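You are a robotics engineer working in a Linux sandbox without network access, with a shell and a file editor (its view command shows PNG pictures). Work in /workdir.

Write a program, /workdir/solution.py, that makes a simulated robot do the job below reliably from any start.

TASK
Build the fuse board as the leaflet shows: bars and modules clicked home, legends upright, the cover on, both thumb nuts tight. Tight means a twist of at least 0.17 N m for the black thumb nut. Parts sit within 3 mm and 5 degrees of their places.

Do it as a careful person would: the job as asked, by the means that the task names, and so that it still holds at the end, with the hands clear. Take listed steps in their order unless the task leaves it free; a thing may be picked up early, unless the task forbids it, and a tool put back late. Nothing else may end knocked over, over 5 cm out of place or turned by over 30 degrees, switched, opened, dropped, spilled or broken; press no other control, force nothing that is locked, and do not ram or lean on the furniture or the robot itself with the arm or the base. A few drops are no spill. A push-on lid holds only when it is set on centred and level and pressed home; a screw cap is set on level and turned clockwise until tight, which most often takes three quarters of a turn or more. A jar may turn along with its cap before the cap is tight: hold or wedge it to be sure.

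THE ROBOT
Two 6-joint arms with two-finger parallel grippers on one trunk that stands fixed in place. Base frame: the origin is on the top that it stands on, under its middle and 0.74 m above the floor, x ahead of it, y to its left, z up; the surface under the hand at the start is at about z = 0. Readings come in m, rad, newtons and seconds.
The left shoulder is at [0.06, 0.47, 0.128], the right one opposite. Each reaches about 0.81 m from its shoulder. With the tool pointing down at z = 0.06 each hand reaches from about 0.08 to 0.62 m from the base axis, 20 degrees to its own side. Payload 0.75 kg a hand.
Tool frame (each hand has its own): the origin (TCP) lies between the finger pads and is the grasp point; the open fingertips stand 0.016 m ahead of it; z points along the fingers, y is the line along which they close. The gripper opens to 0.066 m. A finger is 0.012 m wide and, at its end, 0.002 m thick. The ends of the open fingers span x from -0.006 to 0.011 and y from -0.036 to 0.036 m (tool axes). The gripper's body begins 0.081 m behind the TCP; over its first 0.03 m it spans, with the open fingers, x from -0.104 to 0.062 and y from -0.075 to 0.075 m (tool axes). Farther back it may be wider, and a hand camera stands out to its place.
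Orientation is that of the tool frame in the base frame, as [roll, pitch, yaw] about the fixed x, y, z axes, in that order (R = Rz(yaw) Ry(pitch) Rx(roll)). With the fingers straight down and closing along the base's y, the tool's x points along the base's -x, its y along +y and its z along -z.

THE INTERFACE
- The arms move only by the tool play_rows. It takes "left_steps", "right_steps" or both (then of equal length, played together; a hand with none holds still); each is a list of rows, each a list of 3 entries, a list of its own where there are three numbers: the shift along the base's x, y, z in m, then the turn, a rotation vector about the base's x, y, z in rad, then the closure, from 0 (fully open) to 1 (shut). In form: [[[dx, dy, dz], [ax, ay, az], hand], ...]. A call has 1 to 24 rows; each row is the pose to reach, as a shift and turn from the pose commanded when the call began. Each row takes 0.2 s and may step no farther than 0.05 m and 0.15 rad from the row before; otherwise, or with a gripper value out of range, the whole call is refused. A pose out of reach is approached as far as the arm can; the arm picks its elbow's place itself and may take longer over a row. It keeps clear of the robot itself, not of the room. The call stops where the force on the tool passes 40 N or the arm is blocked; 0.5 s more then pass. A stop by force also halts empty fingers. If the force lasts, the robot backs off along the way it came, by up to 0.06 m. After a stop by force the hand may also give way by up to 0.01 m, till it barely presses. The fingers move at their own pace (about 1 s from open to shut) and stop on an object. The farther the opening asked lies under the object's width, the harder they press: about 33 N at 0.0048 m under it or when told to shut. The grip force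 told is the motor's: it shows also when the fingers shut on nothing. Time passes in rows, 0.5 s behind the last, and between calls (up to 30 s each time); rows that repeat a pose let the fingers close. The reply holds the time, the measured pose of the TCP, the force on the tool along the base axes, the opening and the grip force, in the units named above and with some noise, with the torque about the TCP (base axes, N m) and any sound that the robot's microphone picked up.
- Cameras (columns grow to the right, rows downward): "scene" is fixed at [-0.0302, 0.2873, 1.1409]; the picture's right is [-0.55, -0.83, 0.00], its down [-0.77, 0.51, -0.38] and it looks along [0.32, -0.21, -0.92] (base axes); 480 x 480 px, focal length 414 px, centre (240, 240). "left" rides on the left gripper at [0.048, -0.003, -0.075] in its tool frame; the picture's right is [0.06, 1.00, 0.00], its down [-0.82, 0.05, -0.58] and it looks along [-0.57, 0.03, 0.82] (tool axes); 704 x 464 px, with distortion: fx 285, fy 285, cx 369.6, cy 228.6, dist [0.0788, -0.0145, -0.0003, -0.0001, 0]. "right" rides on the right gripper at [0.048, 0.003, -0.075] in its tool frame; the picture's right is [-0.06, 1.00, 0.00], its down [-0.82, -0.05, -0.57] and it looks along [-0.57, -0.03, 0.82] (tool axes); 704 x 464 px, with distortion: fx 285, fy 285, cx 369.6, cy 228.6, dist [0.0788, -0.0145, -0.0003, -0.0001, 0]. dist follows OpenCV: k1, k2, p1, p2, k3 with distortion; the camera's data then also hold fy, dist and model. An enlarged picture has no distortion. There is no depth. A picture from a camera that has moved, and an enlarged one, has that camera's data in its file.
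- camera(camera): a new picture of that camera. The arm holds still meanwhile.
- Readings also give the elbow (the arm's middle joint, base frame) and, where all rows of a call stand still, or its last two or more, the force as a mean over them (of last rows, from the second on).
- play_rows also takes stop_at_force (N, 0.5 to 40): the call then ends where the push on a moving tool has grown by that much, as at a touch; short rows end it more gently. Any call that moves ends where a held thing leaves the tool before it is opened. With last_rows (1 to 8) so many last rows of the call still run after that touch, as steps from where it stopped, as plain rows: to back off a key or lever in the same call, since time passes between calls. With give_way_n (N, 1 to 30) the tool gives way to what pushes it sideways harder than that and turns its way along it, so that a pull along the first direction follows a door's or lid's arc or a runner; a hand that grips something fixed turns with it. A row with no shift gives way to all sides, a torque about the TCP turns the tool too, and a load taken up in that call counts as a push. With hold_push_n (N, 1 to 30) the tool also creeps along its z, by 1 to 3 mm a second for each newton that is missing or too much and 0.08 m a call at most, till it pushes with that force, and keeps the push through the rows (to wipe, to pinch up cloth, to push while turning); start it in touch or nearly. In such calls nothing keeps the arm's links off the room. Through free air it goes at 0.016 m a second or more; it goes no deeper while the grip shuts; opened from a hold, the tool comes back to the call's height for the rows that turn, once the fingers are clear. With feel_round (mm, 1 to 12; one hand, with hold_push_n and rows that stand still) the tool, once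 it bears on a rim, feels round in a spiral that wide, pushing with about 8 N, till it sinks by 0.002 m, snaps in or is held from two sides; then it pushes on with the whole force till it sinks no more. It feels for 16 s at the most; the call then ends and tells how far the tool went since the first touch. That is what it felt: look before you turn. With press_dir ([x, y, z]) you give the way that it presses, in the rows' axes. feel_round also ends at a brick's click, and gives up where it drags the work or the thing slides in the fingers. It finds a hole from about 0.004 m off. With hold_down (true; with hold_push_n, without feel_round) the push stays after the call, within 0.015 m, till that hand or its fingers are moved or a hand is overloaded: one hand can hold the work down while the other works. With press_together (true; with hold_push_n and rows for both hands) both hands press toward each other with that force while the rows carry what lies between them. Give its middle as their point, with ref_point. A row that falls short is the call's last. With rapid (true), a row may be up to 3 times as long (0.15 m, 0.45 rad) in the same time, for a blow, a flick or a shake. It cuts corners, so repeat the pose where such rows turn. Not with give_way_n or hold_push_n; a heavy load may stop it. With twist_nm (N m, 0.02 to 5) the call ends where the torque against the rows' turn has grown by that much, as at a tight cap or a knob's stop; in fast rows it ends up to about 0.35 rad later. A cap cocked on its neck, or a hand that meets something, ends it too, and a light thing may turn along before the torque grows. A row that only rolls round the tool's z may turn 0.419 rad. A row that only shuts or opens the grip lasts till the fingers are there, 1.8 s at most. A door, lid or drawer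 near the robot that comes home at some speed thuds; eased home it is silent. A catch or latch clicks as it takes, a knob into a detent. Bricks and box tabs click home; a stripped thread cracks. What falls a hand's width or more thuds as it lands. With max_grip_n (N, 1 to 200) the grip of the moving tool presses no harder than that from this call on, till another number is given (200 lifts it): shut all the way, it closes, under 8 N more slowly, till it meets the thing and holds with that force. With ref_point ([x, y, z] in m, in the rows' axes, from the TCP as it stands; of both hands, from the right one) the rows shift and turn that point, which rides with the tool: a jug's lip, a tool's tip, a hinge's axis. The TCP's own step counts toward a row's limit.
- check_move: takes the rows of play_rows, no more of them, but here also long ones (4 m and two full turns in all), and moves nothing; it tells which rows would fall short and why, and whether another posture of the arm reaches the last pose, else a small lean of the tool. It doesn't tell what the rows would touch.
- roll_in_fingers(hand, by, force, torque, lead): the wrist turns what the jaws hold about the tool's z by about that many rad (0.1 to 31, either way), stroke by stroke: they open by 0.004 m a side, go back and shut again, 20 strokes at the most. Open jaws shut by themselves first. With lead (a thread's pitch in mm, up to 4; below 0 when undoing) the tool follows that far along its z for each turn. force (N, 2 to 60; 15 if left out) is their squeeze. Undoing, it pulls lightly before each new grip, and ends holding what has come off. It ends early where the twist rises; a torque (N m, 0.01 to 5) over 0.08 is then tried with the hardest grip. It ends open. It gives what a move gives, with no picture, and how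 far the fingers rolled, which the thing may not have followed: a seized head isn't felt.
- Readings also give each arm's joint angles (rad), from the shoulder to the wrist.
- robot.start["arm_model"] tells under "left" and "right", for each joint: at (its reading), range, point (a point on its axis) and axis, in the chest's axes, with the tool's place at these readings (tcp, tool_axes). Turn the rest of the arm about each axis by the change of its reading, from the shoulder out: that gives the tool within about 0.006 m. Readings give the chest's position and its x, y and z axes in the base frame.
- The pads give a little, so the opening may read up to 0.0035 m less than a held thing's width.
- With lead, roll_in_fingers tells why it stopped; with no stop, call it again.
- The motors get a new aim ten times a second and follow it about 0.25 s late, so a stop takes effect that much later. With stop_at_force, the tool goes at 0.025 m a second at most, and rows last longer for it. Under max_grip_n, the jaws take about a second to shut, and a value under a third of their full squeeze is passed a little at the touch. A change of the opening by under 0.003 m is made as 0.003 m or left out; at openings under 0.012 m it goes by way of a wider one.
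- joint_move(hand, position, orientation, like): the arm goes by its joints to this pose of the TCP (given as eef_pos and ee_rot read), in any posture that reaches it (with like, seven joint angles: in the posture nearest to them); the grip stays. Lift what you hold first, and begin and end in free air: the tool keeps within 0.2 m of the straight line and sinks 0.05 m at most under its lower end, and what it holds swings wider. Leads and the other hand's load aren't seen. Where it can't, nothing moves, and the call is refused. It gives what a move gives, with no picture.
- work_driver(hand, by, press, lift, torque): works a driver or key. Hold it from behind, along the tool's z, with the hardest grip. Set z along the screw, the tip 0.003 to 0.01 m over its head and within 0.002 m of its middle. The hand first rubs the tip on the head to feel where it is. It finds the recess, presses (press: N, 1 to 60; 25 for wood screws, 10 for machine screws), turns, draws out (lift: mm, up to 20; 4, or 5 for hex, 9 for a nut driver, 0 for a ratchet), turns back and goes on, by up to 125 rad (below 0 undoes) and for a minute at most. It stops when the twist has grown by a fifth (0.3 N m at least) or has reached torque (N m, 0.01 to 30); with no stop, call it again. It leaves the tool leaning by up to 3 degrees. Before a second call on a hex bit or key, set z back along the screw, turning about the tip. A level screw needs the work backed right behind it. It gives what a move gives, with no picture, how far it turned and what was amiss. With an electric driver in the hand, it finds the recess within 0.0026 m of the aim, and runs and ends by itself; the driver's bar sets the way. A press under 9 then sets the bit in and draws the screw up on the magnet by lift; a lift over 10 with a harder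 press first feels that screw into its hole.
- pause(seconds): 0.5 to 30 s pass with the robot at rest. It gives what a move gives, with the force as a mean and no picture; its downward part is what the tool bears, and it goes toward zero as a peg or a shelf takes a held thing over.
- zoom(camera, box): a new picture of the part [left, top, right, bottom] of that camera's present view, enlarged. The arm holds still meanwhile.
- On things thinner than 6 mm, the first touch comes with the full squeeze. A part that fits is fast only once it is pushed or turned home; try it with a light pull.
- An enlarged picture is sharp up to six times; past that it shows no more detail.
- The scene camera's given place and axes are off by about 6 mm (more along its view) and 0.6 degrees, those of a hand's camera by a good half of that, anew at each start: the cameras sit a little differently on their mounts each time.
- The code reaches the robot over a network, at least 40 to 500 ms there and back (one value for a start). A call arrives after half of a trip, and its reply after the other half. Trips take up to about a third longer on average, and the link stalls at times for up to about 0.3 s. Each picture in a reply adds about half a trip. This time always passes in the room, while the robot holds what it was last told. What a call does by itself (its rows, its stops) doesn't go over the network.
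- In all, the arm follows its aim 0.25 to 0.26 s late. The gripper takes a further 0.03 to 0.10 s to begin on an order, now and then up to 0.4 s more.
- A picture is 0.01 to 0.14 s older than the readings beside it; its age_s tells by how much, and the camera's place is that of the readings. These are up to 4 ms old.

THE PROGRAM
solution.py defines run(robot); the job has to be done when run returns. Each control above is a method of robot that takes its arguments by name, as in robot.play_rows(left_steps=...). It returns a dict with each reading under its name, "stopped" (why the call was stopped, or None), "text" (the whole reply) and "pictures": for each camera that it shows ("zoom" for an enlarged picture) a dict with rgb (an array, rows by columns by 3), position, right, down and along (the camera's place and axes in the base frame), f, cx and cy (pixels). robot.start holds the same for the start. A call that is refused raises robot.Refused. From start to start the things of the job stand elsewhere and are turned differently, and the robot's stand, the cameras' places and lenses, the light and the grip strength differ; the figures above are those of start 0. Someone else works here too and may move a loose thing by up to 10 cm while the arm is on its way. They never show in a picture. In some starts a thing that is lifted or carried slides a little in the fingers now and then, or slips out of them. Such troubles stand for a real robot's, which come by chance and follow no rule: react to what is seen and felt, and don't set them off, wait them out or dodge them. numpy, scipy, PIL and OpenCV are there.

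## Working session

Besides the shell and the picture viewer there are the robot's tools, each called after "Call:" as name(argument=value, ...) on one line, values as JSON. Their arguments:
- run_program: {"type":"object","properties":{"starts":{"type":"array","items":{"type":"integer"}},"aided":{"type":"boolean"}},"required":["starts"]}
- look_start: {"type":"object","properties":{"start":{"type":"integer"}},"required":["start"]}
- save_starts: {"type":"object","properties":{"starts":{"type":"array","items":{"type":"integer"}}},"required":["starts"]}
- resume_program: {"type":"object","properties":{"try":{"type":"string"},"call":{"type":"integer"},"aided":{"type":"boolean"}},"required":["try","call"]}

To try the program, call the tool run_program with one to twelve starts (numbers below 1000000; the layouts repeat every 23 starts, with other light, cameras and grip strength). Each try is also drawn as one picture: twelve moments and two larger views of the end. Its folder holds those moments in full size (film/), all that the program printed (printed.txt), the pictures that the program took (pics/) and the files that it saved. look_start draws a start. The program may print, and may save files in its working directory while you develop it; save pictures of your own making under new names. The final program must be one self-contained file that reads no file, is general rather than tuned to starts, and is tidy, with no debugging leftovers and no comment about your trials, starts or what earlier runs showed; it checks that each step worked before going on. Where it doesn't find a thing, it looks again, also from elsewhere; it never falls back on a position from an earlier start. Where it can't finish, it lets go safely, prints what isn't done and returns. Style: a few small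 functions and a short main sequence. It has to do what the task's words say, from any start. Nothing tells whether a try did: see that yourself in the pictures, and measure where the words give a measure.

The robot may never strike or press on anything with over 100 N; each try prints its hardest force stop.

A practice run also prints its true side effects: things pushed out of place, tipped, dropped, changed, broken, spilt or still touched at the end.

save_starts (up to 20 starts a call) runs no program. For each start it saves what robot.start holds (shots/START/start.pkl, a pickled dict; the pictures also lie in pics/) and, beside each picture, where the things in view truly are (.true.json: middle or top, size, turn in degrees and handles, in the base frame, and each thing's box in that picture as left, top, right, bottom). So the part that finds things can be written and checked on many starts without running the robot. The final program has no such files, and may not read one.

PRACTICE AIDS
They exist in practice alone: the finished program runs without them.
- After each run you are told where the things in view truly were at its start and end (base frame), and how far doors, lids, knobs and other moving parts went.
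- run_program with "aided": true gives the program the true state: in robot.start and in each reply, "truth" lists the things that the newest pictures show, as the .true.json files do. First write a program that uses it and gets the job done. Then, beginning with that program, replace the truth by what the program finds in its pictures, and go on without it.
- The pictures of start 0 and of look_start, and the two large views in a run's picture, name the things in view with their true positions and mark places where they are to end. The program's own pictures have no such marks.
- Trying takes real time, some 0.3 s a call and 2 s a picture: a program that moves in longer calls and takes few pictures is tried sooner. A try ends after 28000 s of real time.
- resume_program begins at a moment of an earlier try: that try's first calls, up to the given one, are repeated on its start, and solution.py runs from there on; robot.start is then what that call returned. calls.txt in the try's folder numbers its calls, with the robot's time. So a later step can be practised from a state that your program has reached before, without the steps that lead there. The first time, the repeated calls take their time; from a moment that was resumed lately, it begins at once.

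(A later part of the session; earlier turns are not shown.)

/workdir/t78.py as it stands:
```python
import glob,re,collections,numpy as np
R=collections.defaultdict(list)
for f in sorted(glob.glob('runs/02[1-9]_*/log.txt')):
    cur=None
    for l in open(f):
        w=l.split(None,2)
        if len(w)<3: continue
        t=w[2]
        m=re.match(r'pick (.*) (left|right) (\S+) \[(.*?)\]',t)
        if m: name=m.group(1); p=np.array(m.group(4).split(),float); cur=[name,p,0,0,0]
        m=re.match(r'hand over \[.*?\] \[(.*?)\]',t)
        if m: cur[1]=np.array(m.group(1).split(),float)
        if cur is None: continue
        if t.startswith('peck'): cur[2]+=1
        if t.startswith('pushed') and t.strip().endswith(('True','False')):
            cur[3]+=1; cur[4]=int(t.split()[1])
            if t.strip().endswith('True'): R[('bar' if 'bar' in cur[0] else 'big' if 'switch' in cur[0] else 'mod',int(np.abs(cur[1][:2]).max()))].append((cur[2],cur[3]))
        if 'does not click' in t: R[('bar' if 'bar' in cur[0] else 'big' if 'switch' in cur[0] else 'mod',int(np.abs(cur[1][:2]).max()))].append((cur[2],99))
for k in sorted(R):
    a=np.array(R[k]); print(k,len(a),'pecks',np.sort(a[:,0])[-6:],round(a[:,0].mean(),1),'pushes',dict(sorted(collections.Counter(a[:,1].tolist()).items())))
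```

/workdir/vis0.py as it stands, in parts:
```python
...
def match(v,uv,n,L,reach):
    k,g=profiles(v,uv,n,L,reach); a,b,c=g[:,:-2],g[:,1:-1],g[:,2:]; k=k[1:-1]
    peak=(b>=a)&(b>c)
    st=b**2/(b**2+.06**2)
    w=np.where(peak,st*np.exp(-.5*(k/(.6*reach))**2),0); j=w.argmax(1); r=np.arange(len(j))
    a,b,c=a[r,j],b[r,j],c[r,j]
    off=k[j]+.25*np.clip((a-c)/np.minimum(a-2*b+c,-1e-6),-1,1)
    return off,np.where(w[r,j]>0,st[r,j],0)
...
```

```bash
cd /workdir; sed -i "s#for f in sorted(glob.glob('runs/02\[1-9\]_\*/log.txt')):#import sys\nfor f in sorted(x for x in glob.glob('runs/%s_*/log.txt'%(sys.argv[1] if sys.argv[1:] else '02[1-9]')) if not x.startswith(('runs/027_start81','runs/027_start75'))):#" t78.py; python t78.py; grep "SETBACK" runs/02[1-9]*/log.txt | grep -v "027_start81\|027_start75\|no place to put" | cut -c6-130
```

```text
('bar', 0) 16 pecks [4 4 4 4 4 5] 2.5 pushes {1: 4, 2: 4, 3: 1, 7: 1, 99: 6}
('bar', 12) 52 pecks [1 1 2 2 4 5] 1.2 pushes {1: 20, 2: 25, 3: 5, 99: 2}
('bar', 28) 15 pecks [4 4 4 4 4 5] 2.8 pushes {1: 5, 5: 1, 9: 1, 11: 1, 13: 2, 99: 5}
('big', 0) 43 pecks [ 6 11 12 16 16 16] 3.4 pushes {1: 7, 2: 29, 3: 3, 99: 4}
('big', 7) 26 pecks [1 1 2 2 6 7] 1.5 pushes {1: 2, 2: 22, 3: 1, 4: 1}
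('big', 28) 1 pecks [7] 7.0 pushes {99: 1}
('mod', 0) 16 pecks [3 3 3 3 3 8] 2.4 pushes {1: 5, 2: 5, 3: 5, 99: 1}
('mod', 3) 287 pecks [16 16 16 16 16 16] 2.5 pushes {1: 107, 2: 89, 3: 54, 4: 9, 5: 6, 6: 2, 7: 2, 8: 2, 9: 1, 10: 3, 11: 1, 12: 1, 99: 10}
021_start30/log.txt:  371 c127 SETBACK the hand has no room at the green earth bar
021_start31/log.txt:  105 c28 SETBACK the grommet is not where it was
021_start31/log.txt:  124 c35 SETBACK the grommet is not where it was
021_start31/log.txt:  146 c45 SETBACK the left arm fell short: stopped in row 1 (left hand): the force on the tool passed its
021_start31/log.txt:  152 c49 SETBACK the grommet is not where it was
021_start31/log.txt:  160 c54 SETBACK the grommet can be neither taken nor shoved
021_start31/log.txt:  210 c61 SETBACK the hand has no room at the grommet
021_start31/log.txt:  226 c71 SETBACK the fingers missed the grommet
021_start31/log.txt:  239 c75 SETBACK the grommet is not where it was
021_start31/log.txt:  255 c82 SETBACK the grommet is not where it was
021_start31/log.txt:  277 c89 SETBACK the grommet is not where it was
021_start31/log.txt:  297 c95 SETBACK the grommet is not where it was
021_start31/log.txt:  322 c104 SETBACK the grommet is not where it was
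021_start31/log.txt:  332 c109 SETBACK the grommet can be neither taken nor shoved
021_start31/log.txt:  368 c123 SETBACK the fingers missed the grommet
021_start31/log.txt:  391 c134 SETBACK the fingers missed the grommet
021_start31/log.txt:  397 c137 SETBACK the grommet is not where it was
021_start31/log.txt:  412 c143 SETBACK the grommet is not where it was
021_start31/log.txt:  431 c149 SETBACK the grommet lies otherwise than it seemed
021_start31/log.txt:  658 c211 SETBACK the grommet can be neither taken nor shoved
021_start31/log.txt:  698 c216 SETBACK the grommet can be neither taken nor shoved
021_start31/log.txt:  751 c223 SETBACK the grommet is not where it was
021_start31/log.txt:  797 c230 SETBACK the grommet is not where it was
021_start31/log.txt:  862 c246 SETBACK the grommet can be neither taken nor shoved
021_start31/log.txt: 1024 c293 SETBACK the grommet lies otherwise than it seemed
021_start31/log.txt: 1209 c342 SETBACK the grommet is not where it was
021_start31/log.txt: 1716 c551 SETBACK the white trip switch cannot be got into a grip that seats it
021_start31/log.txt: 1811 c612 SETBACK the right arm fell short: stopped in row 5 (right hand): the held thing left the tool;
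021_start31/log.txt: 2039 c759 SETBACK the right arm fell short: stopped in row 5 (right hand): the held thing left the tool;
021_start31/log.txt: 2057 c770 SETBACK the green breaker is not where it was
021_start31/log.txt: 2131 c806 SETBACK the right arm fell short: stopped in row 5 (right hand): the held thing left the tool;
021_start32/log.txt:  125 c28 SETBACK the grommet is not where it was
021_start32/log.txt:  339 c113 SETBACK the grommet is not where it was
021_start32/log.txt:  403 c134 SETBACK the grommet is not where it was
021_start32/log.txt:  423 c141 SETBACK the grommet is not where it was
021_start32/log.txt:  483 c161 SETBACK the grommet is not where it was
021_start32/log.txt:  550 c183 SETBACK the grommet is not where it was
021_start32/log.txt:  574 c190 SETBACK the grommet is not where it was
021_start32/log.txt:  593 c196 SETBACK the grommet is not where it was
021_start32/log.txt:  718 c259 SETBACK the blue neutral bar does not click home
021_start32/log.txt:  838 c325 SETBACK the blue neutral bar does not click home
021_start32/log.txt:  957 c391 SETBACK the blue neutral bar does not click home
021_start32/log.txt: 1076 c458 SETBACK the blue neutral bar does not click home
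021_start32/log.txt: 1209 c529 SETBACK the blue neutral bar does not click home
021_start32/log.txt: 1333 c599 SETBACK the blue neutral bar does not click home
021_start32/log.txt: 1462 c668 SETBACK the blue neutral bar does not click home
021_start32/log.txt: 1499 c680 SETBACK the hand has no room at the green earth bar
021_start32/log.txt: 1521 c686 SETBACK the hand has no room at the green earth bar
021_start32/log.txt: 1688 c760 SETBACK the green earth bar does not click home
021_start32/log.txt: 2367 c1064 SETBACK the left arm fell short: stopped in row 1 (left hand): the force on the tool passed i
021_start32/log.txt: 2383 c1071 SETBACK the left arm fell short: stopped in row 11 (left hand): the force on the tool passed 
021_start32/log.txt: 2396 c1078 SETBACK the left arm fell short: stopped in row 4 (left hand): the force on the tool passed i
021_start32/log.txt: 2409 c1086 SETBACK the left arm fell short: stopped in row 1 (left hand): the force on the tool passed i
021_start32/log.txt: 2422 c1093 SETBACK the left arm fell short: stopped in row 4 (left hand): the force on the tool passed i
021_start32/log.txt: 2434 c1100 SETBACK the left arm fell short: stopped in row 4 (left hand): the force on the tool passed i
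021_start32/log.txt: 2448 c1108 SETBACK the left arm fell short: stopped in row 1 (left hand): the force on the tool passed i
021_start32/log.txt: 2840 c1175 SETBACK the thumb nut is not where it was
021_start33/log.txt:  194 c62 SETBACK the grommet lies otherwise than it seemed
021_start33/log.txt:  287 c96 SETBACK the grommet is not home
021_start33/log.txt:  460 c169 SETBACK the fingers missed the green earth bar
021_start33/log.txt:  479 c180 SETBACK the fingers missed the green earth bar
021_start33/log.txt:  503 c192 SETBACK the fingers missed the green earth bar
021_start33/log.txt:  634 c253 SETBACK the busbar is not home
021_start33/log.txt:  747 c298 SETBACK the left arm fell short: stopped in row 1 (left hand): the held thing left the tool; t
021_start33/log.txt:  902 c358 SETBACK the fingers missed the white trip switch
021_start33/log.txt:  910 c361 SETBACK the white trip switch is not where it was
021_start33/log.txt: 1054 c441 SETBACK the white trip switch does not click home
021_start33/log.txt: 1353 c613 SETBACK the purple breaker does not click home
021_start33/log.txt: 1493 c698 SETBACK the purple breaker does not click home
021_start33/log.txt: 1601 c768 SETBACK the purple breaker does not click home
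021_start33/log.txt: 1712 c838 SETBACK the purple breaker does not click home
021_start33/log.txt: 1750 c854 SETBACK the left arm fell short: stopped in row 5 (left hand): the held thing left the tool; t
021_start33/log.txt: 1862 c922 SETBACK the purple breaker does not click home
021_start33/log.txt: 1976 c993 SETBACK the purple breaker does not click home
021_start33/log.txt: 2324 c1178 SETBACK the blue breaker does not click home
021_start33/log.txt: 2502 c1277 SETBACK the green breaker does not click home
021_start33/log.txt: 2722 c1393 SETBACK the grey blank does not click home
021_start33/log.txt: 3338 c1587 SETBACK the thumb nut does not go into its seat
021_start35/log.txt:  231 c65 SETBACK the hand has no room at the grommet
021_start35/log.txt:  240 c70 SETBACK the grommet lies otherwise than it seemed
021_start35/log.txt:  326 c105 SETBACK the grommet lies otherwise than it seemed
021_start35/log.txt:  398 c132 SETBACK the grommet lies otherwise than it seemed
021_start35/log.txt:  472 c159 SETBACK the grommet lies otherwise than it seemed
021_start35/log.txt:  950 c340 SETBACK the hand has no room at the red main switch
021_start35/log.txt: 1219 c465 SETBACK the right arm fell short: out of reach
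021_start35/log.txt: 1417 c561 SETBACK the right arm fell short: stopped in row 5 (right hand): the held thing left the tool;
021_start35/log.txt: 1647 c656 SETBACK the cover does not go into its seat
021_start35/log.txt: 1784 c713 SETBACK the cover does not go into its seat
021_start35/log.txt: 1884 c752 SETBACK the left arm fell short: stopped in row 15 (left hand): the force on the tool passed i
021_start35/log.txt: 1889 c755 SETBACK the left arm fell short: stopped in row 6 (left hand): the held thing left the tool; t
021_start35/log.txt: 1998 c793 SETBACK the left arm fell short: stopped in row 4 (left hand): the held thing left the tool; t
021_start35/log.txt: 2168 c850 SETBACK the cover does not go into its seat
021_start35/log.txt: 2267 c888 SETBACK the left arm fell short: stopped in row 4 (left hand): the held thing left the tool; t
021_start35/log.txt: 2711 c966 SETBACK the thumb nut is not where it was
021_start36/log.txt:  188 c66 SETBACK the hand has no room at the grommet
021_start36/log.txt:  588 c259 SETBACK the red main switch does not click home
021_start37/log.txt:  427 c157 SETBACK the green earth bar lies badly in the hand
021_start37/log.txt:  497 c193 SETBACK the hand has no room at the busbar
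021_start37/log.txt:  502 c196 SETBACK the hand has no room at the busbar
021_start37/log.txt: 1773 c581 SETBACK the thumb nut does not get tight
021_start38/log.txt:  700 c335 SETBACK the purple breaker does not click home
021_start38/log.txt:  991 c491 SETBACK the right arm fell short: stopped in row 4 (right hand): the held thing left the tool;
021_start39/log.txt:  538 c221 SETBACK the green earth bar does not click home
021_start39/log.txt: 1122 c520 SETBACK the cover is not where it was
021_start39/log.txt: 1144 c526 SETBACK the cover is not where it was
021_start39/log.txt: 1164 c532 SETBACK the cover is not where it was
021_start39/log.txt: 1228 c554 SETBACK the cover is not where it was
021_start39/log.txt: 1258 c563 SETBACK the cover is not where it was
021_start39/log.txt: 1281 c570 SETBACK the cover is not where it was
021_start39/log.txt: 1341 c590 SETBACK the cover is not where it was
021_start40/log.txt:  306 c117 SETBACK the hand has no room at the blue neutral bar
021_start40/log.txt:  968 c450 SETBACK the left arm fell short: stopped in row 5 (left hand): the held thing left the tool; t
021_start41/log.txt:  430 c181 SETBACK the right arm does not reach there
021_start41/log.txt:  464 c195 SETBACK the busbar is not where it was
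021_start41/log.txt:  591 c247 SETBACK the busbar is not home
022_start32/log.txt:  345 c122 SETBACK the blue neutral bar is not where it was
022_start32/log.txt:  482 c170 SETBACK no blue neutral bar is to be seen
022_start32/log.txt:  620 c214 SETBACK no blue neutral bar is to be seen
022_start32/log.txt:  755 c258 SETBACK no blue neutral bar is to be seen
022_start32/log.txt:  891 c302 SETBACK no blue neutral bar is to be seen
022_start32/log.txt: 1031 c346 SETBACK no blue neutral bar is to be seen
022_start32/log.txt: 1170 c390 SETBACK no blue neutral bar is to be seen
022_start32/log.txt: 1326 c460 SETBACK the green earth bar does not click home
022_start32/log.txt: 1450 c507 SETBACK the fingers missed the busbar
022_start32/log.txt: 1477 c518 SETBACK the fingers missed the busbar
022_start32/log.txt: 1496 c528 SETBACK the fingers missed the busbar
022_start32/log.txt: 1517 c538 SETBACK the fingers missed the busbar
022_start32/log.txt: 1537 c548 SETBACK the fingers missed the busbar
022_start32/log.txt: 1556 c558 SETBACK the fingers missed the busbar
022_start32/log.txt: 1578 c568 SETBACK the fingers missed the busbar
022_start32/log.txt: 1712 c646 SETBACK the red main switch does not click home
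022_start32/log.txt: 1733 c656 SETBACK the red main switch is not where it was
022_start33/log.txt:  233 c75 SETBACK the grommet lies otherwise than it seemed
022_start33/log.txt:  405 c144 SETBACK the blue neutral bar is not where it was
022_start33/log.txt:  774 c287 SETBACK the left arm fell short: stopped in row 5 (left hand): the held thing left the tool; t
022_start43/log.txt:  685 c314 SETBACK the right arm fell short: stopped in row 1 (right hand): the held thing left the tool;
022_start43/log.txt:  706 c323 SETBACK the purple breaker lies otherwise than it seemed
022_start43/log.txt:  733 c338 SETBACK the purple breaker lies otherwise than it seemed
022_start44/log.txt:  249 c76 SETBACK the grommet lies otherwise than it seemed
022_start49/log.txt:  126 c38 SETBACK the grommet lies otherwise than it seemed
022_start51/log.txt:  167 c55 SETBACK the grommet lies otherwise than it seemed
022_start51/log.txt:  366 c141 SETBACK the blue neutral bar is not where it was
022_start51/log.txt:  460 c179 SETBACK the green earth bar is not where it was
022_start51/log.txt:  486 c186 SETBACK the hand has no room at the green earth bar
022_start57/log.txt:  138 c38 SETBACK the grommet lies otherwise than it seemed
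022_start57/log.txt:  263 c90 SETBACK the grommet lies otherwise than it seemed
022_start57/log.txt:  868 c340 SETBACK the right arm fell short: stopped in row 5 (right hand): the held thing left the tool;
022_start57/log.txt: 1044 c422 SETBACK the right arm fell short: stopped in row 21 (right hand): the held thing left the tool
022_start58/log.txt:  133 c38 SETBACK the grommet lies otherwise than it seemed
022_start58/log.txt:  769 c328 SETBACK the red main switch does not click home
023_start46/log.txt:  545 c214 SETBACK the green earth bar does not click home
023_start47/log.txt:  715 c330 SETBACK the right arm fell short: stopped in row 1 (right hand): the force on the tool passed 
023_start47/log.txt:  987 c481 SETBACK the cover lies otherwise than it seemed
023_start47/log.txt:  997 c485 SETBACK the cover lies otherwise than it seemed
023_start48/log.txt:  389 c157 SETBACK the right arm fell short: stopped in row 5 (right hand): the held thing left the tool;
023_start52/log.txt:  462 c232 SETBACK the red main switch is not where it was
023_start52/log.txt:  924 c483 SETBACK the cover lies otherwise than it seemed
023_start52/log.txt:  934 c487 SETBACK the cover lies otherwise than it seemed
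023_start53/log.txt:  373 c159 SETBACK the hand has no room at the green earth bar
023_start53/log.txt:  493 c231 SETBACK the green earth bar does not click home
023_start54/log.txt:  125 c38 SETBACK the grommet lies otherwise than it seemed
023_start54/log.txt:  506 c174 SETBACK the right arm fell short: stopped in row 7 (right hand): the held thing left the tool;
023_start55/log.txt:  607 c226 SETBACK the busbar is not home
023_start65/log.txt:  146 c54 SETBACK the grommet lies otherwise than it seemed
023_start65/log.txt:  524 c228 SETBACK the right arm fell short: stopped in row 4 (right hand): the held thing left the tool;
023_start65/log.txt:  594 c260 SETBACK the left arm fell short: stopped in row 1 (left hand): the held thing left the tool; t
023_start65/log.txt:  839 c400 SETBACK the right arm fell short: stopped in row 5 (right hand): the held thing left the tool;
023_start68/log.txt:  141 c38 SETBACK the grommet lies otherwise than it seemed
024_start48/log.txt:  505 c6 SETBACK the busbar is not where it was
024_start48/log.txt:  593 c44 SETBACK the right arm does not reach there
026_start56/log.txt:  163 c54 SETBACK the grommet lies otherwise than it seemed
026_start56/log.txt:  332 c120 SETBACK the right arm finds no place to look from
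026_start56/log.txt:  334 c122 SETBACK the right arm finds no place to look from
026_start56/log.txt:  336 c124 SETBACK the right arm finds no place to look from
026_start56/log.txt:  338 c126 SETBACK the right arm finds no place to look from
026_start56/log.txt:  340 c128 SETBACK the right arm finds no place to look from
026_start56/log.txt:  342 c130 SETBACK the right arm finds no place to look from
026_start56/log.txt:  344 c132 SETBACK the right arm finds no place to look from
026_start56/log.txt:  346 c134 SETBACK the right arm finds no place to look from
026_start56/log.txt:  348 c136 SETBACK the right arm finds no place to look from
026_start56/log.txt:  349 c138 SETBACK the right arm finds no place to look from
027_start69/log.txt: 1030 c433 SETBACK the left arm fell short: stopped in row 4 (left hand): the held thing left the tool; t
027_start71/log.txt:  223 c85 SETBACK the grommet lies otherwise than it seemed
027_start71/log.txt:  249 c97 SETBACK the grommet lies badly in the hand
027_start71/log.txt:  470 c198 SETBACK the busbar is not where it was
027_start73/log.txt:  688 c256 SETBACK the red main switch does not click home
027_start73/log.txt: 1354 c560 SETBACK the left arm does not reach there
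027_start74/log.txt:  153 c55 SETBACK the grommet lies otherwise than it seemed
027_start74/log.txt:  218 c80 SETBACK the grommet lies badly in the hand
027_start74/log.txt:  422 c180 SETBACK the green earth bar is not where it was
027_start74/log.txt:  593 c253 SETBACK the red main switch is not where it was
027_start76/log.txt:  411 c162 SETBACK the hand has no room at the green earth bar
027_start79/log.txt:  197 c69 SETBACK the grommet lies otherwise than it seemed
027_start79/log.txt:  399 c160 SETBACK the left arm fell short: stopped in row 8 (left hand): the held thing left the tool; t
027_start79/log.txt:  879 c368 SETBACK the right arm fell short: stopped in row 5 (right hand): the held thing left the tool;
027_start79/log.txt:  906 c381 SETBACK the right arm fell short: stopped in row 5 (right hand): the held thing left the tool;
027_start80/log.txt:  120 c38 SETBACK the grommet lies otherwise than it seemed
027_start80/log.txt:  242 c97 SETBACK the grommet lies otherwise than it seemed
```

```bash
cd /workdir; python t78.py '02[37]'; cat > t89.py <<'E'
import glob,re,sys
for f in sorted(glob.glob('runs/%s_*/log.txt'%sys.argv[1])):
    if f.startswith(('runs/027_start81','runs/027_start75')): continue
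    out=None
    def flush():
        if out and (sum(x.startswith('P') for x in out)>4 or 'pop' in out or sum(x.startswith('k') for x in out)>6): print(f[5:16],' '.join(out))
    for l in open(f):
        w=l.split(None,2)
        if len(w)<3: continue
        t=w[2]
        m=re.match(r'pick (.*) (left|right) (\S+) \[(.*?)\]',t)
        if m: flush(); out=[w[0],m.group(1).split()[0],m.group(3),'(%s)'%m.group(4)]
        if out is None: continue
        if t.startswith('hand over'): out.append('H'+re.findall(r'\[(.*?)\]',t)[1])
        if t.startswith('peck'): out.append('k'+re.findall(r'\[(.*?)\]',t)[0].replace(' ',','))
        m=re.match(r'pushed (\d+) \[(.*?)\] (True|False)',t)
        if m: out.append('P%s'%m.group(2).split()[2]+('!' if m.group(3)=='True' else ''))
        if ' pop' in t: out.append('pop')
        if ' snap' in t: out.append('snap')
    flush()
E
python t89.py '02[37]'
```

```text
('bar', 0) 4 pecks [1 1 1 1] 1.0 pushes {1: 1, 2: 3}
('bar', 12) 26 pecks [1 1 1 1 2 2] 1.1 pushes {1: 12, 2: 9, 3: 5}
('bar', 28) 7 pecks [2 3 4 4 4 5] 3.3 pushes {1: 1, 5: 1, 9: 1, 13: 2, 99: 2}
('big', 0) 19 pecks [ 2  2  3  3  6 11] 2.4 pushes {1: 4, 2: 14, 99: 1}
('big', 7) 12 pecks [1 1 1 1 1 2] 1.1 pushes {1: 1, 2: 9, 3: 1, 4: 1}
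('mod', 0) 7 pecks [1 3 3 3 3 3] 2.4 pushes {1: 3, 2: 3, 3: 1}
('mod', 3) 136 pecks [4 5 5 5 5 5] 1.8 pushes {1: 56, 2: 43, 3: 28, 4: 5, 5: 3, 10: 1}
023_start46 430 green 20.0 (-28.0 0.00 15.0) k0.80,0.91,2.0 P2.6 P2.4 P2.6 P3.0 k1.6,0.60,2.4 P2.8 P2.9 P3.6 P2.6 k0.88,1.2,5.1 P4.8 P4.7 P5.3 P4.2 k1.3,0.67,5.5 P3.1 P3.7 P3.3 P3.3
023_start46 1024 green 0.00 (3.5 0.00 57.5) k1.1,1.2,4.9 P5.0 P4.0 P2.8 P2.5 k0.82,0.44,3.8 snap P0.70!
023_start47 662 purple 10.0 (0.00 0.00 57.5) k1.0,2.2,6.6 k0.76,1.4,5.6 P6.1 P6.2 P5.1 P4.5 k1.1,0.14,5.2 P3.8 snap pop
023_start52 279 blue 10.0 (-12.0 4.0 12.0) H28.0 0.00 15.0 k1.0,1.4,5.6 P2.2 P3.2 P2.6 P3.4 k3.5,0.48,5.6 k1.7,0.37,3.9 P3.9 P3.7 P3.5 P3.6 k0.37,0.23,3.3 P2.7 P2.7 P2.1 P2.8 k1.7,1.4,3.5 snap P1.2!
023_start53 375 green 30.0 (-12.0 4.0 12.0) H28.0 0.00 15.0 k0.29,0.75,1.9 P2.9 P2.9 P2.9 P1.5 k0.15,0.41,2.7 P1.8 P1.7 P2.0 P2.0 k1.1,0.49,2.1 P2.9 P2.7 P3.3 P1.6 k0.26,0.50,2.2 P2.9 P3.4 P2.8 P2.6
023_start55 363 green 30.0 (0.00 4.0 12.0) H28.0 0.00 15.0 k0.63,0.79,1.9 P2.4 P1.7 P1.8 P2.4 k0.81,0.09,4.7 P2.2 P2.6 P2.3 P2.1 k0.15,0.38,2.7 P2.3 P2.6 P2.9 P2.8 k0.23,0.80,2.9 snap P2.8!
023_start55 693 red 30.0 (0.00 0.00 60.0) k1.8,0.14,2.5 k2.3,0.31,3.3 k1.7,0.06,3.3 k2.6,0.45,2.6 k2.1,0.63,3.5 k2.8,0.04,3.3 k2.3,0.33,3.4 k2.5,0.10,3.3 k2.2,0.25,2.9 k2.6,0.64,3.0 k2.3,0.21,3.1 P2.2 snap P-0.41!
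023_start68 568 red 30.0 (-7.0 0.00 60.0) k2.0,0.62,3.7 k1.9,0.27,2.6 k3.4,0.69,3.6 k2.6,0.63,3.7 k2.5,0.23,4.2 k2.0,0.53,4.6 snap k3.0,0.75,1.0
027_start69 411 green 20.0 (28.0 0.00 15.0) k0.84,0.35,3.6 P1.1 P1.3 P0.33 P0.32 k0.33,0.42,2.1 P1.2 P2.3 P1.7 P1.3 k0.21,0.14,3.0 snap P2.3!
027_start73 627 red 30.0 (0.00 0.00 60.0) k1.7,0.44,3.6 k3.3,0.30,4.6 k1.7,0.91,3.7 k2.7,0.57,4.4 k2.1,1.7,4.4 snap k3.7,0.71,1.5 pop
027_start73 701 red 0.00 (0.00 0.00 57.5) snap pop snap k2.8,1.2,6.3
027_start73 735 white 30.0 (0.00 0.00 60.0) k1.8,2.9,10.4 k2.0,2.9,9.5 k2.3,3.4,9.8 k2.4,2.7,9.5 k2.8,1.8,9.5 k3.2,1.1,9.8 k3.0,2.2,9.1 snap k0.30,2.1,4.4
027_start73 982 blue 0.00 (3.5 0.00 57.5) k1.3,3.4,4.9 k1.3,1.2,4.3 P4.8 P3.3 P2.6 P2.8 k1.3,1.1,4.2 snap P-1.0!
027_start73 1042 blue 0.00 (3.5 0.00 57.5) k1.4,0.19,3.1 k0.30,1.4,3.8 P3.6 P3.7 P3.7 P3.1 k1.4,0.90,2.1 snap P-0.64!
027_start74 858 blue 0.00 (3.5 0.00 57.5) k1.5,0.38,4.6 k0.92,0.71,4.5 P5.6 P4.5 P3.5 P3.5 k0.51,1.8,6.2 k0.77,1.3,5.7 P5.0 P6.1 P5.5 P4.9 k1.5,0.62,4.3 P4.0 snap P-0.30!
027_start76 414 green 30.0 (-12.0 2.0 12.0) H28.0 0.00 15.0 k1.4,0.81,1.8 P1.6 P1.1 P0.83 P2.0 k0.17,0.20,2.5 snap P2.5!
```

```bash
cd /workdir; cat src/a_head.py | sed -n 1,75p; cat src/d_vision.py; grep -n "^def \|^class " src/g_find.py; sed -n '/^def box_in/,/^def /p' src/g_find.py; sed -n '/^def fit_part/,/^def /p' src/g_find.py; cat dev5.py
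```

```text
"""Builds the fuse board: grommets, bars, busbar, modules, cover and thumb nuts.

Every thing has a model of convex pieces whose edges are fitted to the pictures. The box is the
yardstick: the arms and the cameras are calibrated against it, and each part is steered by sight.
"""
import copy
import itertools
from collections import namedtuple
from contextlib import suppress
from functools import lru_cache
from operator import itemgetter

import cv2
import numpy as np
from scipy.ndimage import gaussian_filter1d
from scipy.spatial import ConvexHull
from scipy.spatial.transform import Rotation

MM, DEG = 1e-3, np.pi / 180
X, Y, Z = np.eye(3)
first = itemgetter(0)


# ---------------------------------------------------------------- poses

def rot(vector):
    return cv2.Rodrigues(np.asarray(vector, float))[0]


def normalised(vectors):
    return vectors / np.linalg.norm(vectors, axis=-1, keepdims=True)


def turn_of(T):
    return Rotation.from_matrix(T[..., :3, :3]).as_rotvec()


def pose(p=(0, 0, 0), R=np.eye(3)):
    T = np.eye(4)
    T[:3, :3], T[:3, 3] = R, p
    return T


def inv(T):
    return pose(-T[:3, :3].T @ T[:3, 3], T[:3, :3].T)


def apply(T, points):
    return points @ T[:3, :3].T + T[:3, 3]


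def moved(T, step):
    """T shifted by step[:3] and turned about its own origin by step[3:], both in the outer axes."""
    return pose(T[:3, 3] + step[:3], rot(step[3:]) @ T[:3, :3])


def shifted(T, shift):
    return pose(T[:3, 3] + shift, T[:3, :3])


def gap(A, B):
    """The step that moves pose A to pose B."""
    return np.r_[B[:3, 3] - A[:3, 3], turn_of(B[:3, :3] @ A[:3, :3].T)]


def apart(A, B):
    """Distance and angle between two poses."""
    return np.linalg.norm(gap(A, B).reshape(2, 3), axis=1)


def spread(shift_mm, turn_deg, axes=np.eye(3)):
    """Covariance of a pose from its standard deviations along and about the given axes."""
    A = np.kron(np.eye(2), axes[:3, :3]) * np.r_[np.ones(3) * shift_mm * MM, np.ones(3) * turn_deg * DEG]
    return A @ A.T


# ---------------------------------------------------------------- vision

class View:
    """A picture without distortion, with the pose T of its camera."""

    def __init__(self, picture):
        rgb, self.f = picture["rgb"], picture["f"]
        self.centre = np.array([picture["cx"], picture["cy"]]) - .5
        self.free = np.pad(np.ones(rgb.shape[:2], np.uint8)[3:-3, 3:-3], 3)
        self.image = cv2.GaussianBlur(rgb.astype(np.float32), (0, 0), .7) + 14
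        KEEP(self, rgb)
        axes = np.array([picture["right"], picture["down"], picture["along"]]).T
        self.T = pose(picture["position"], Rotation.from_matrix(axes).as_matrix())

    def pixels(self, in_camera):
        return in_camera[..., :2] / np.maximum(in_camera[..., 2:], 1e-3) * self.f + self.centre

    def project(self, points):
        return self.pixels(apply(inv(self.T), points))

    def rays(self, uv):
        rays = np.c_[(uv - self.centre) / self.f, np.ones(len(uv))] @ self.T[:3, :3].T
        return rays / np.linalg.norm(rays, axis=1, keepdims=True)

    def sees(self, uv):
        u, v = np.clip(uv.round(), 0, np.array(self.free.shape[::-1]) - 1).astype(int).T
        return self.free[v, u].T > 0

    def colours(self, uv):
        uv = uv.astype(np.float32)
        return cv2.remap(self.image, uv[..., 0], uv[..., 1], cv2.INTER_LINEAR, borderMode=cv2.BORDER_REPLICATE)

    def hide(self, hulls):
        """Masks the convex hulls of these sets of points, given in the camera's frame."""
        for points in hulls:
            ahead, behind = points[points[:, 2] > 3 * MM], points[points[:, 2] <= 3 * MM]
            cuts = [a + (b - a) * (a[2] - 3 * MM) / (a[2] - b[2]) for a in ahead for b in behind]
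            if len(ahead):
                corners = self.pixels(np.vstack([ahead, *cuts])).clip(-3e4, 3e4)
                cv2.fillConvexPoly(self.free, cv2.convexHull(corners.astype(np.int32)), 0)


def cast(origin, rays, things):
    """Distance, paint and index of what each ray meets first among things, a list of (shape, pose)."""
    far, paint, index = np.full(len(rays), np.inf), np.full(len(rays), PAINT["unknown"]), np.full(len(rays), -1)
    for k, (shape, T) in enumerate(things):
        to = apply(T, shape.middle) - origin
        near = np.flatnonzero(to @ to - np.maximum(rays @ to, 0) ** 2 < shape.radius ** 2)
        if len(near):
            t, p = shape.cast(apply(inv(T), origin), rays[near] @ T[:3, :3])
            ahead = t < far[near]
            far[near[ahead]], paint[near[ahead]], index[near[ahead]] = t[ahead], p[ahead], k
    return far, paint, index


def outline(view, things, others, most=700):
    """The edge points of things that the view shows: place, pixel, normal, length and the expected contrast."""
    eye, rows = view.T[:3, 3], []
    for shape, T in things:
        P, t, n1, n2 = apply(T, shape.edges[:, :3]), *(shape.edges[:, k:k + 3] @ T[:3, :3].T for k in (3, 6, 9))
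        front1, front2 = ((P - eye) * n1).sum(1) < 0, ((P - eye) * n2).sum(1) < 0
        shown = np.where((n1 * n2).sum(1) > shape.crease, front1 != front2, front1 | front2)
        shown &= ((P - eye) @ view.T[:3, 2] > .02) & view.sees(view.project(P))
        rows.append(np.c_[P, t, np.arange(len(P))][shown])
    rows = np.vstack(rows)
    stride = max(1, len(rows) / most)
    P, t, ids = np.split(rows[np.arange(0, len(rows) - .5, stride).astype(int)], [3, 6], axis=1)
    uv = view.project(P)
    along = view.project(P + t / 2) - view.project(P - t / 2)
    length = np.linalg.norm(along, axis=1) + 1e-9
    normal = along[:, ::-1] * [-1, 1] / length[:, None]
    far, paint, _ = cast(eye, view.rays(np.vstack([uv, uv - 1.5 * normal, uv + 1.5 * normal])), things + others)
    keep = far[:len(P)] > np.linalg.norm(P - eye, axis=1) - .6 * MM
    _, before, after = paint.reshape(3, -1)
    contrast = TINTS[after] - TINTS[before]
    contrast[np.maximum(before, after) >= PAINT["steel"]] = 0
    return [a[keep] for a in (P, uv, normal, length, contrast, length * stride, ids[:, 0].astype(int))]


def edge_peaks(view, uv, normal, length, contrast, reach):
    """Strength and offset of the fitting edges met along each normal, in cells of half a pixel."""
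    offsets = np.arange(-2 * reach - 2, 2 * reach + 3) / 2
    along = normal[:, ::-1] * [1, -1] * np.minimum(length, 12)[:, None]
    line = uv[:, None] + normal[:, None] * offsets[:, None]
    profile = sum(view.colours(line + a * along[:, None]) for a in (-.33, 0, .33))
    level = gaussian_filter1d(profile, 8, axis=1)[:, 1:-1]
    change = (profile[:, 2:] - profile[:, :-2]) / level @ TO_TINT
    size, expected = np.linalg.norm(change, axis=2), np.linalg.norm(contrast, axis=1, keepdims=True)
    agree = np.einsum("nkc,nc->nk", change, contrast) / (size * expected + 1e-9)
    sure = np.clip(expected / .2 - 1, 0, 1)
    strength = size ** 2 / (size ** 2 + (.035 + .05 * expected) ** 2) * (sure * agree.clip(0) ** 3 + (1 - sure) * .5)
    rise = np.linalg.norm(profile[:, 2:] - profile[:, :-2], axis=2)
    a, b, c = rise[:, :-2], rise[:, 1:-1], rise[:, 2:]
    peaks = strength[:, 1:-1] * ((b >= a) & (b > c)) * view.sees(line[:, 2:-2])
    return peaks, offsets[2:-2] + np.clip((a - c) / np.minimum(a - 2 * b + c, -1e-6), -1, 1) / 4, .5 + sure[:, 0] / 2


def gather(views, things, others, pivot, cov):
    """Edge evidence for things in all views, and how each edge point moves as the things move about the pivot."""
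    found = [(view, *outline(view, things, others)) for view in views]
    found = [f for f in found if len(f[1])]
    if not found:
        return None
    J = []
    for view, P, _, normal, *_ in found:
        C = apply(inv(view.T), P)
        g = np.c_[normal, -(normal * C[:, :2]).sum(1) / C[:, 2]] * view.f / C[:, 2:] @ view.T[:3, :3].T
        J.append(np.c_[g, np.cross(P - pivot, g)])
    J = np.vstack(J)
    scatter = np.percentile(np.sqrt(((J @ cov) * J).sum(1)), 80)
    reach = int(np.clip(2.5 * scatter + 4, 4, 60))
    peaks, offsets, trust = map(np.concatenate, zip(*(edge_peaks(f[0], *f[2:6], reach) for f in found)))
    weight = np.concatenate([np.minimum(f[6], 20) for f in found]) * trust / 20
    return J, peaks, offsets, weight, scatter


def best_step(J, peaks, offsets, weight, scatter, doubt, mean, cov):
    """The step that lays the edge points on the picture's edges: many guesses, sharpened and thinned out in turn."""
    prior, rows, middle = np.linalg.inv(cov), np.arange(len(J)), peaks.shape[1] // 2
    guesses = np.random.default_rng(0).normal(size=(int(min(40 * scatter ** 2, 3000)), 6)) @ np.linalg.cholesky(doubt).T
    steps, pairs = np.vstack([np.zeros(6), guesses]), (J[:, :, None] * J[:, None]).reshape(-1, 36)
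    for blur, keep in ((4, 100), (2.5, 40), (1.5, 16), (.9, 6), (.6, 3)):
        if blur > max(scatter, .9):
            continue
        near, pull = (gaussian_filter1d(a, 2 * blur, axis=1, mode="constant") * 5 * blur
                      for a in (peaks, peaks * offsets))
        near[:, 0] = near[:, -1] = 0
        for k in range(6):
            cells = np.clip(np.rint(2 * steps @ J.T) + middle, 0, 2 * middle).astype(int)
            support = near[rows, cells]
            w = weight * support / (support + .3)
            score = np.log1p(support / .3) @ weight - ((steps - mean) @ prior * (steps - mean)).sum(1) / 2
            order = np.argsort(-score)[:keep]
            steps, cells, support, w, score = (a[order] for a in (steps, cells, support, w, score))
            information = (w @ pairs).reshape(-1, 6, 6) / (.6 * blur) ** 2 + prior
            if k < 5:
                aim = (w * pull[rows, cells] / (support + 1e-6)) @ J / (.6 * blur) ** 2 + prior @ mean
                steps = np.linalg.solve(information, aim[..., None])[..., 0]
    return steps[0], np.linalg.inv(information[0]), w[0].sum() / weight.sum()


def fit(views, things, others, T, cov, rounds=3):
    """Moves frame T, with the things, onto the views' edges. Gives its pose, covariance and the share matched."""
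    now, doubt, share = T, cov, 0
    for k in range(rounds):
        doubt = 4 * doubt + cov / 30 ** k if k else cov
        evidence = gather(views, [(s, now @ inv(T) @ P) for s, P in things], others, now[:3, 3], doubt)
        if evidence is None:
            return T, cov, 0
        step, doubt, share = best_step(*evidence, doubt, gap(now, T), cov)
        now = moved(now, step)
    return now, doubt, share
9:class Part:
16:def misfit(tints, shade):
23:class Sight:
93:def likeness(sights, kind, poses, count):
117:def height_map(things):
126:def grounded(poses, shape, heights):
134:def guesses(sights, kind, rests, rng, count=8000):
150:def distinct(poses, scores, shape, most):
162:def jostled(poses, shape, size, rng):
174:def candidates(sights, kind, rests, heights, rng):
189:def usual(kind, poses):
196:def variants(kind):
203:def fit_part(views, shape, T, others, cov):
210:def best_sights(sights, shape, T, most=3):
218:def right_way_up(view, T):
227:def right_way_round(views, T):
242:def confirm(sights, kind, T, others, doubt=1):
261:def levelled(shape, T):
270:def box_in(view):
280:def choose(sights, pool, things, heights, wanted):
306:def discover(views, things, wanted):
def box_in(view):
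    """The box's pose in a view and the share of its edges matched; its two sockets give the first guess."""
    sight, height, fits = Sight(view, []), MAT_TOP + SOCKET[2] * MM, [(None, 0)]
    for blue, green in itertools.product(sight.patches("blue", height), sight.patches("green", height)):
        if abs(np.linalg.norm(green - blue) - 2 * SOCKET[0] * MM) < .02:
            T = pose(green, rot(Z * np.arctan2(*(green - blue)[1::-1]))) @ pose(-SOCKET * MM)
            fits += [fit_part([view], BOX, T, [], spread([6, 6, 8], [3, 3, 4]))]
    return max(fits, key=itemgetter(1))


def choose(sights, pool, things, heights, wanted):
def fit_part(views, shape, T, others, cov):
    """The pose of one thing by its edges, and the share of them that is matched."""
    middle = pose(apply(T, shape.middle))
    found, _, share = fit(views, [(shape, T)], others, middle, cov)
    return found @ inv(middle) @ T, share


def best_sights(sights, shape, T, most=3):
from tools import *
import time,sys,os
for f in sorted(glob.glob('/workdir/src/[a-y]_*.py')): exec(compile(open(f).read(),f,'exec'))
np.set_printoptions(linewidth=200,suppress=True,precision=2)
U=np.repeat([MM,DEG],3); KN={k.name:k for k in KINDS}
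SHAPES = dict(box=BOX, mat=MAT, table=TABLE, leaflet=LEAFLET, **{k.name: k.shape for k in KINDS})
def KEEP(v, rgb): v.rgb = rgb
def LOG(*a): pass
FOUND=SHOW=CALL=LOG
class Fake:
    class Refused(Exception): pass
    def __init__(s): s.start=start(0)
def rundir(run,st): return sorted(glob.glob(f'/workdir/runs/{"%03d"%run if run else "*"}_start{st}'))[-1]
def bench_of(parts,box=None):
    b=Bench(Fake()); b.box=pose([.305,.045,.009],rot(-Z*np.pi/2)) if box is None else box
    b.parts=[Part(KN[n],levelled(KN[n].shape,T)) for n,T in parts]
    for a in b.arms: a.q=a.solve(pose([.28, .92 * a.shoulder[1, 3], .3], rot(Y * np.pi)))
    return b
def shot(run,st,n):
    d=pickle.load(open(rundir(run,st)+'/s%03d.pkl'%n,'rb'))
    v=View(dict(rgb=cv2.imdecode(d['png'],1),f=d['f'],cx=d['centre'][0]+.5,cy=d['centre'][1]+.5,position=d['T'][:3,3],right=d['T'][:3,0],down=d['T'][:3,1],along=d['T'][:3,2]))
    v.free=np.unpackbits(d['free'])[:np.prod(d['shape'])].reshape(d['shape']); v.free[-3:]=0
    return v,[(SHAPES[n],T) for n,T in d['things'] if n],[(SHAPES[n],T) for n,T in d['others'] if n]
def draw(v,things,others=[],scale=1,g=.7,crop=None,col=(255,0,255),a=None):
    if a is None: a=cv2.resize(gam(v.rgb,g),None,fx=scale,fy=scale,interpolation=cv2.INTER_CUBIC)
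    if things:
        P,uv,n,L,c,*_=outline(v,things,others,9999); t=np.c_[n[:,1],-n[:,0]]*np.minimum(L,30)[:,None]*.25
        for p,q in zip(uv-t,uv+t): cv2.line(a,tuple(np.int32(((p+.5)*scale-.5)*16)),tuple(np.int32(((q+.5)*scale-.5)*16)),col,1,cv2.LINE_AA,4)
    if crop is not None: a=a[max(0,int(crop[1]*scale)):int(crop[3]*scale),max(0,int(crop[0]*scale)):int(crop[2]*scale)]
    return np.ascontiguousarray(a)
def closeup(v,shape,T,others=[],size=300,over=True,g=.6,pad=1.15):
    c=v.project(apply(T,shape.middle)); r=pad*shape.radius*v.f/np.linalg.norm(v.T[:3,3]-apply(T,shape.middle)); s=size/2/r
    A=np.array([[s,0,size/2-s*c[0]],[0,s,size/2-s*c[1]]]); a=cv2.warpAffine(gam(v.rgb,g),A,(size,size),flags=cv2.INTER_CUBIC)
    if over:
        P,uv,n,L,*_=outline(v,[(shape,T)],others,9999); t=np.c_[n[:,1],-n[:,0]]*np.minimum(L,30)[:,None]*.2
        for p,q in zip(uv-t,uv+t): cv2.line(a,tuple(np.int32((p*s+A[:,2])*16)),tuple(np.int32((q*s+A[:,2])*16)),(255,0,255),1,cv2.LINE_AA,4)
    return a
def plot(x,y,w=260,h=200,yr=None,title=''):
    a=np.full((h,w,3),255,np.uint8); x=np.array(x,float); y=np.array(y,float).reshape(len(x),-1)
    y0,y1=yr or (y.min()-1e-6,y.max()+1e-6); fx=lambda x:(x-x.min())/(np.ptp(x)+1e-9)*(w-10)+5; fy=lambda y:h-5-(y-y0)/(y1-y0)*(h-10)
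    for g in np.arange(np.ceil(y0/5)*5,y1,5): cv2.line(a,(0,int(fy(g))),(w,int(fy(g))),(120,120,120) if g==0 else (220,220,220),1)
    for k,c in zip(range(y.shape[1]),[(0,0,200),(200,0,0),(0,150,0),(200,120,0)]):
        P=np.c_[fx(x),fy(y[:,k])]; cv2.polylines(a,[np.int32(P*16)],False,c,1,cv2.LINE_AA,4)
    cv2.putText(a,title,(3,12),0,.4,(0,0,0),1); cv2.rectangle(a,(0,0),(w-1,h-1),(0,0,0)); return a
def layout(st):
    fs=sorted(glob.glob(f'/workdir/runs/*_start{st}/state.pkl'))
    if fs and int(fs[-1].split('/')[-2][:3])>=12:
        d=pickle.load(open(fs[-1],'rb')); b=bench_of(d['parts'],d['box'])
        for a,(e,m,q) in zip(b.arms,d['arms']): a.error,a.mount=e,m
        return b
    return bench_of(pickle.load(open(f'/workdir/v/found{st}.pkl','rb')))
def topview(things,s=500,xr=(.08,.6),yr=(-.48,.6)):
    xy=np.mgrid[xr[1]:xr[0]:-1/s,yr[1]:yr[0]:-1/s].transpose(1,2,0); eye=np.array([.35,0,60])
    rays=np.c_[xy.reshape(-1,2),np.zeros(xy[...,0].size)]-eye; rays/=np.linalg.norm(rays,axis=1,keepdims=True)
    far,paint,_=cast(eye,rays,things); rgb=np.exp(TINTS@np.linalg.inv(TO_TINT))[paint]*215
    h=(eye[2]+far*rays[:,2]).clip(0,1).reshape(xy.shape[:2]); e=np.hypot(*np.gradient(h))>.0008
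    a=rgb.reshape(*xy.shape[:2],3).clip(0,255); a[e]*=.6
    return a.astype(np.uint8)
def full_layout(st):
    b=layout(st); b.parts=[p for p in b.parts if not (p.kind.name=='grey blank' and p.T[1,3]>0)]
    B=b.box
    for n,T in (('green earth bar',pose([.48,-.021,.009],rot(-Z*np.pi/2))),('blue neutral bar',pose([.48,.105,.009],rot(-Z*np.pi/2)))):
        if not any(p.kind.name==n for p in b.parts): b.parts.append(Part(KN[n],T))
    for p in b.parts:
        p.T=shifted(p.T,-Z*clearance([(p.kind.shape,p.T)],b.floors()))
    return b
```

```bash
cd /workdir; for s in 73 81; do grep " cal " runs/027_start$s/log.txt | awk '$1>700{printf "%s:%s%s ", $1, substr($4,1,1), $5}' | cut -c1-700; echo; grep " search" runs/027_start$s/log.txt | awk '{printf "%s%s ", $1,$3}' | cut -c1-400; echo; done
```

```text
701:l0.49 709:l0.45 713:l0.46 722:l0.30 726:l0.23 745:r0.48 749:r0.43 760:r0.22 763:r0.17 778:r0.17 797:r0.17 811:r0.43 815:r0.42 828:r0.32 831:r0.27 846:r0.27 889:r0.46 892:r0.44 928:r0.45 931:r0.39 962:r0.46 965:r0.36 1000:r0.47 1003:r0.39 1030:r0.40 1060:r0.44 1064:r0.39 1091:r0.40 1120:r0.40 1123:r0.40 1191:r0.44 1195:r0.41 1205:r0.39 1208:r0.41 1238:l0.34 1242:l0.39 1253:l0.34 1256:l0.28 1274:l0.40 1280:l0.43 1285:l0.60 1296:l0.22 1298:l0.25 1312:l0.30 1325:l0.21 1340:l0.25 1354:l0.25 

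124#18 458#63 701#97 

717:l0.41 723:l0.45 740:l0.44 763:l0.42 768:l0.42 786:l0.39 789:l0.42 811:l0.43 831:l0.16 854:l0.18 884:l0.08 899:l0.20 917:l0.22 920:l0.18 935:l0.19 955:l0.21 974:l0.23 1003:l0.25 1031:l0.23 1044:l0.12 1055:l0.12 1059:l0.11 1071:l0.23 1074:l0.20 1089:l0.29 1112:r0.35 1118:r0.34 1141:r0.11 1161:l0.23 1165:l0.20 1176:l0.27 1179:l0.29 1202:r0.43 1206:r0.39 1217:r0.16 1220:r0.12 1235:r0.10 1293:r0.17 1296:r0.17 1311:r0.22 1330:r0.23 1349:r0.17 1373:r0.22 1396:r0.17 1420:r0.20 1469:l0.55 1473:l0.54 1485:l0.27 1489:l0.21 1511:l0.19 1522:l0.23 1541:l0.23 1560:l0.22 1583:l0.24 1616:r0.27 1620:r0.20 1634:r0.20 1657:r0.20 1679:r0.19 1702:r0.20 1733:r0.57 1751:l0.38 1755:l0.40 1765:l0.25 1768:l0.18 18

124#18 591#76 638#80 1930#205 2356#235 2885#271 3569#333 4136#374 4718#422 5257#464 6285#537 6799#572 7570#659 
```

```bash
cd /workdir; cp -r src src_027b; cat ed.py; grep -n "clicked" src/* x_*.py mock.py | cut -c1-150; grep -h "REPLY" runs/02[37]*/log.txt | grep -o "None [a-z, ]*\| snap\| pop\|thud\|crack" | sort | uniq -c | sort -rn | head; grep -n "BOX" src/* x_*.py | cut -c1-120
```

```text
def sub(f,a,b):
    s=open('/workdir/src/'+f).read(); assert s.count(a)==1,(f,s.count(a),a[:60]); open('/workdir/src/'+f,'w').write(s.replace(a,b))
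def fun(f,name,new,indent=''):
    """replace a whole function"""
    import re
    s=open('/workdir/src/'+f).read()
    m=re.search(r'^'+indent+r'def '+name+r'\(.*?(?=^'+(indent+r'(?:def |@)|^' if indent else '')+r'(?:def |class |@|# ---|[A-Z_]+ ?[=,])|\Z)',s,re.S|re.M); assert m,name
    tail=m.group(0)[len(m.group(0).rstrip('\n')):]
    open('/workdir/src/'+f,'w').write(s[:m.start()]+(new.strip('\n')+tail if new else '')+s[m.end():])
src/e_arm.py:76:        self.closure, self.held, self.grip, self.clicked = 0., None, None, False
src/e_arm.py:137:        self.clicked = (self.clicked or "snap" in heard) and "pop" not in heard
src/j_work.py:219:    arm.clicked, hardest, pushed = False, [37, 40, 44, 48], False
src/j_work.py:227:            if not arm.clicked:
src/j_work.py:229:                LOG("pushed", newtons, gap(target, arm.tool() @ inv(arm.grip)) / U, arm.clicked)
src/j_work.py:232:        if arm.clicked:
src/j_work.py:235:            if arm.clicked:
x_hard.py:5:    arm.clicked = False
x_hard.py:8:        print("pushed", newtons, (gap(target, arm.tool() @ inv(arm.grip)) / U).round(1), arm.clicked, arm.reply.get("heard"))
    218 None snap 
     89 None  fingers rolled
      8  snap
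      4 None pop 
src/c_models.py:94:BOX = box_shape()
src/f_bench.py:23:        return [(BOX, self.box)] + [(part.kind.shape, part.T) for part in self.parts if part.seated]
src/g_find.py:276:            fits += [fit_part([view], BOX, T, [], spread([6, 6, 8], [3, 3, 4]))]
x_dev.py:35:SHAPES = dict(box=BOX, mat=MAT, table=TABLE, leaflet=LEAFLET, **{k.name: k.shape for k in KINDS})
x_survey.py:9:        bench.box=pose([.305,.045-(.05 if BOXSHIFT(robot) else 0),MAT_TOP],rot(-Z*np.pi/2))
x_survey.py:15:                views=snap(arm,apply(bench.box,BOX.corners[0]))
x_survey.py:25:def BOXSHIFT(robot): return False
```

```bash
cd /workdir; cat mock.py; sed -n '/^class Part/,/^def /p' src/g_find.py
```

```text
from dev5 import *
import dev5
class Mock:
    class Refused(Exception): pass
    def __init__(s,b):
        s.b=b; s.t=0; s.cmd={a.side:a.told(a.q) for a in b.arms}; s.close={a.side:0 for a in b.arms}; s.width={a.side:0 for a in b.arms}; s.n=0
    def reply(s,heard=''):
        r=dict(stopped=None,text='twist',t=s.t,heard=heard); s.n+=1
        for a in s.b.arms:
            q=joints_for(inv(a.shoulder)@s.cmd[a.side])[0]; q=q-lead(q,a.way)
            r[a.side+'_joint angles']=np.insert(q*a.signs,2,0); r[a.side+'_contact_force']=[0,0,0]; r[a.side+'_grip_width']=max(.066*(1-s.close[a.side]),s.width[a.side])
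            if .066*(1-s.close[a.side])>s.width[a.side]: s.width[a.side]=0
        return r
    def play_rows(s,**k):
        (name,rows),=k.items(); side=name[:-6]; assert len(rows)<=24
        last=np.zeros(6)
        for r in rows:
            d=np.r_[r[0],r[1]]; assert (apart(moved(np.eye(4),last),moved(np.eye(4),d))<[.05,.15]).all(),(last,d); last=d
        s.cmd[side]=moved(s.cmd[side],last); s.close[side]=rows[-1][2]; s.t+=.2*len(rows)+.7
        return s.reply('snap' if len(rows)==9 else '')
    def joint_move(s,hand,position,orientation):
        s.cmd[hand]=pose(position,Rotation.from_euler('xyz',orientation).as_matrix()); return s.reply()
    def roll_in_fingers(s,**k): return dict(s.reply(),stopped='twist')
_close=dev5.close_on
def close_on2(pick,part): pick.arm.robot.width[pick.arm.side]=0; o=pick.arm.open_to; pick.arm.open_to=lambda x:(pick.arm.robot.width.__setitem__(pick.arm.side,pick.grasp.width-.001),o(x)); _close(pick,part); del pick.arm.open_to
dev5.close_on=close_on2
dev5.see_part=lambda *a:None
dev5.offset=lambda *a:np.zeros(2)
dev5.see_load=lambda b,a:setattr(a.held,'T',a.tool()@inv(a.grip))
def lose2(b,p): p.sure=True
dev5.lose=lose2
V=int(os.environ.get('V',0))
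def LOG(*a):
    if V or a[0] in('SETBACK','shove'): print('   ',*a,flush=True)
dev5.LOG=LOG
for st in sys.argv[1:]:
    b=full_layout(int(st)); r=Mock(b); t0=time.time()
    for a in b.arms: a.robot=r
    try:
        for kind in KINDS:
            if kind is KINDS[4]: persist(b,stage_nuts)
            for seat in kind.seats:
                if not any(p.kind is kind for p in b.loose()): continue
                persist(b,mount,kind,b.box@seat,tries=3)
    except Setback as s: print('FAILED',kind.name,s)
    print(st,'sim %.0f s, %d calls, cpu %.0f'%(r.t,r.n,time.time()-t0),flush=True)
class Part:
    """A part at pose T; it is sure once it has been seen from close by, and counts the tries to get hold of it."""

    def __init__(self, kind, T):
        self.kind, self.T, self.seated, self.sure, self.tries = kind, T, False, False, 0


def misfit(tints, shade):
```

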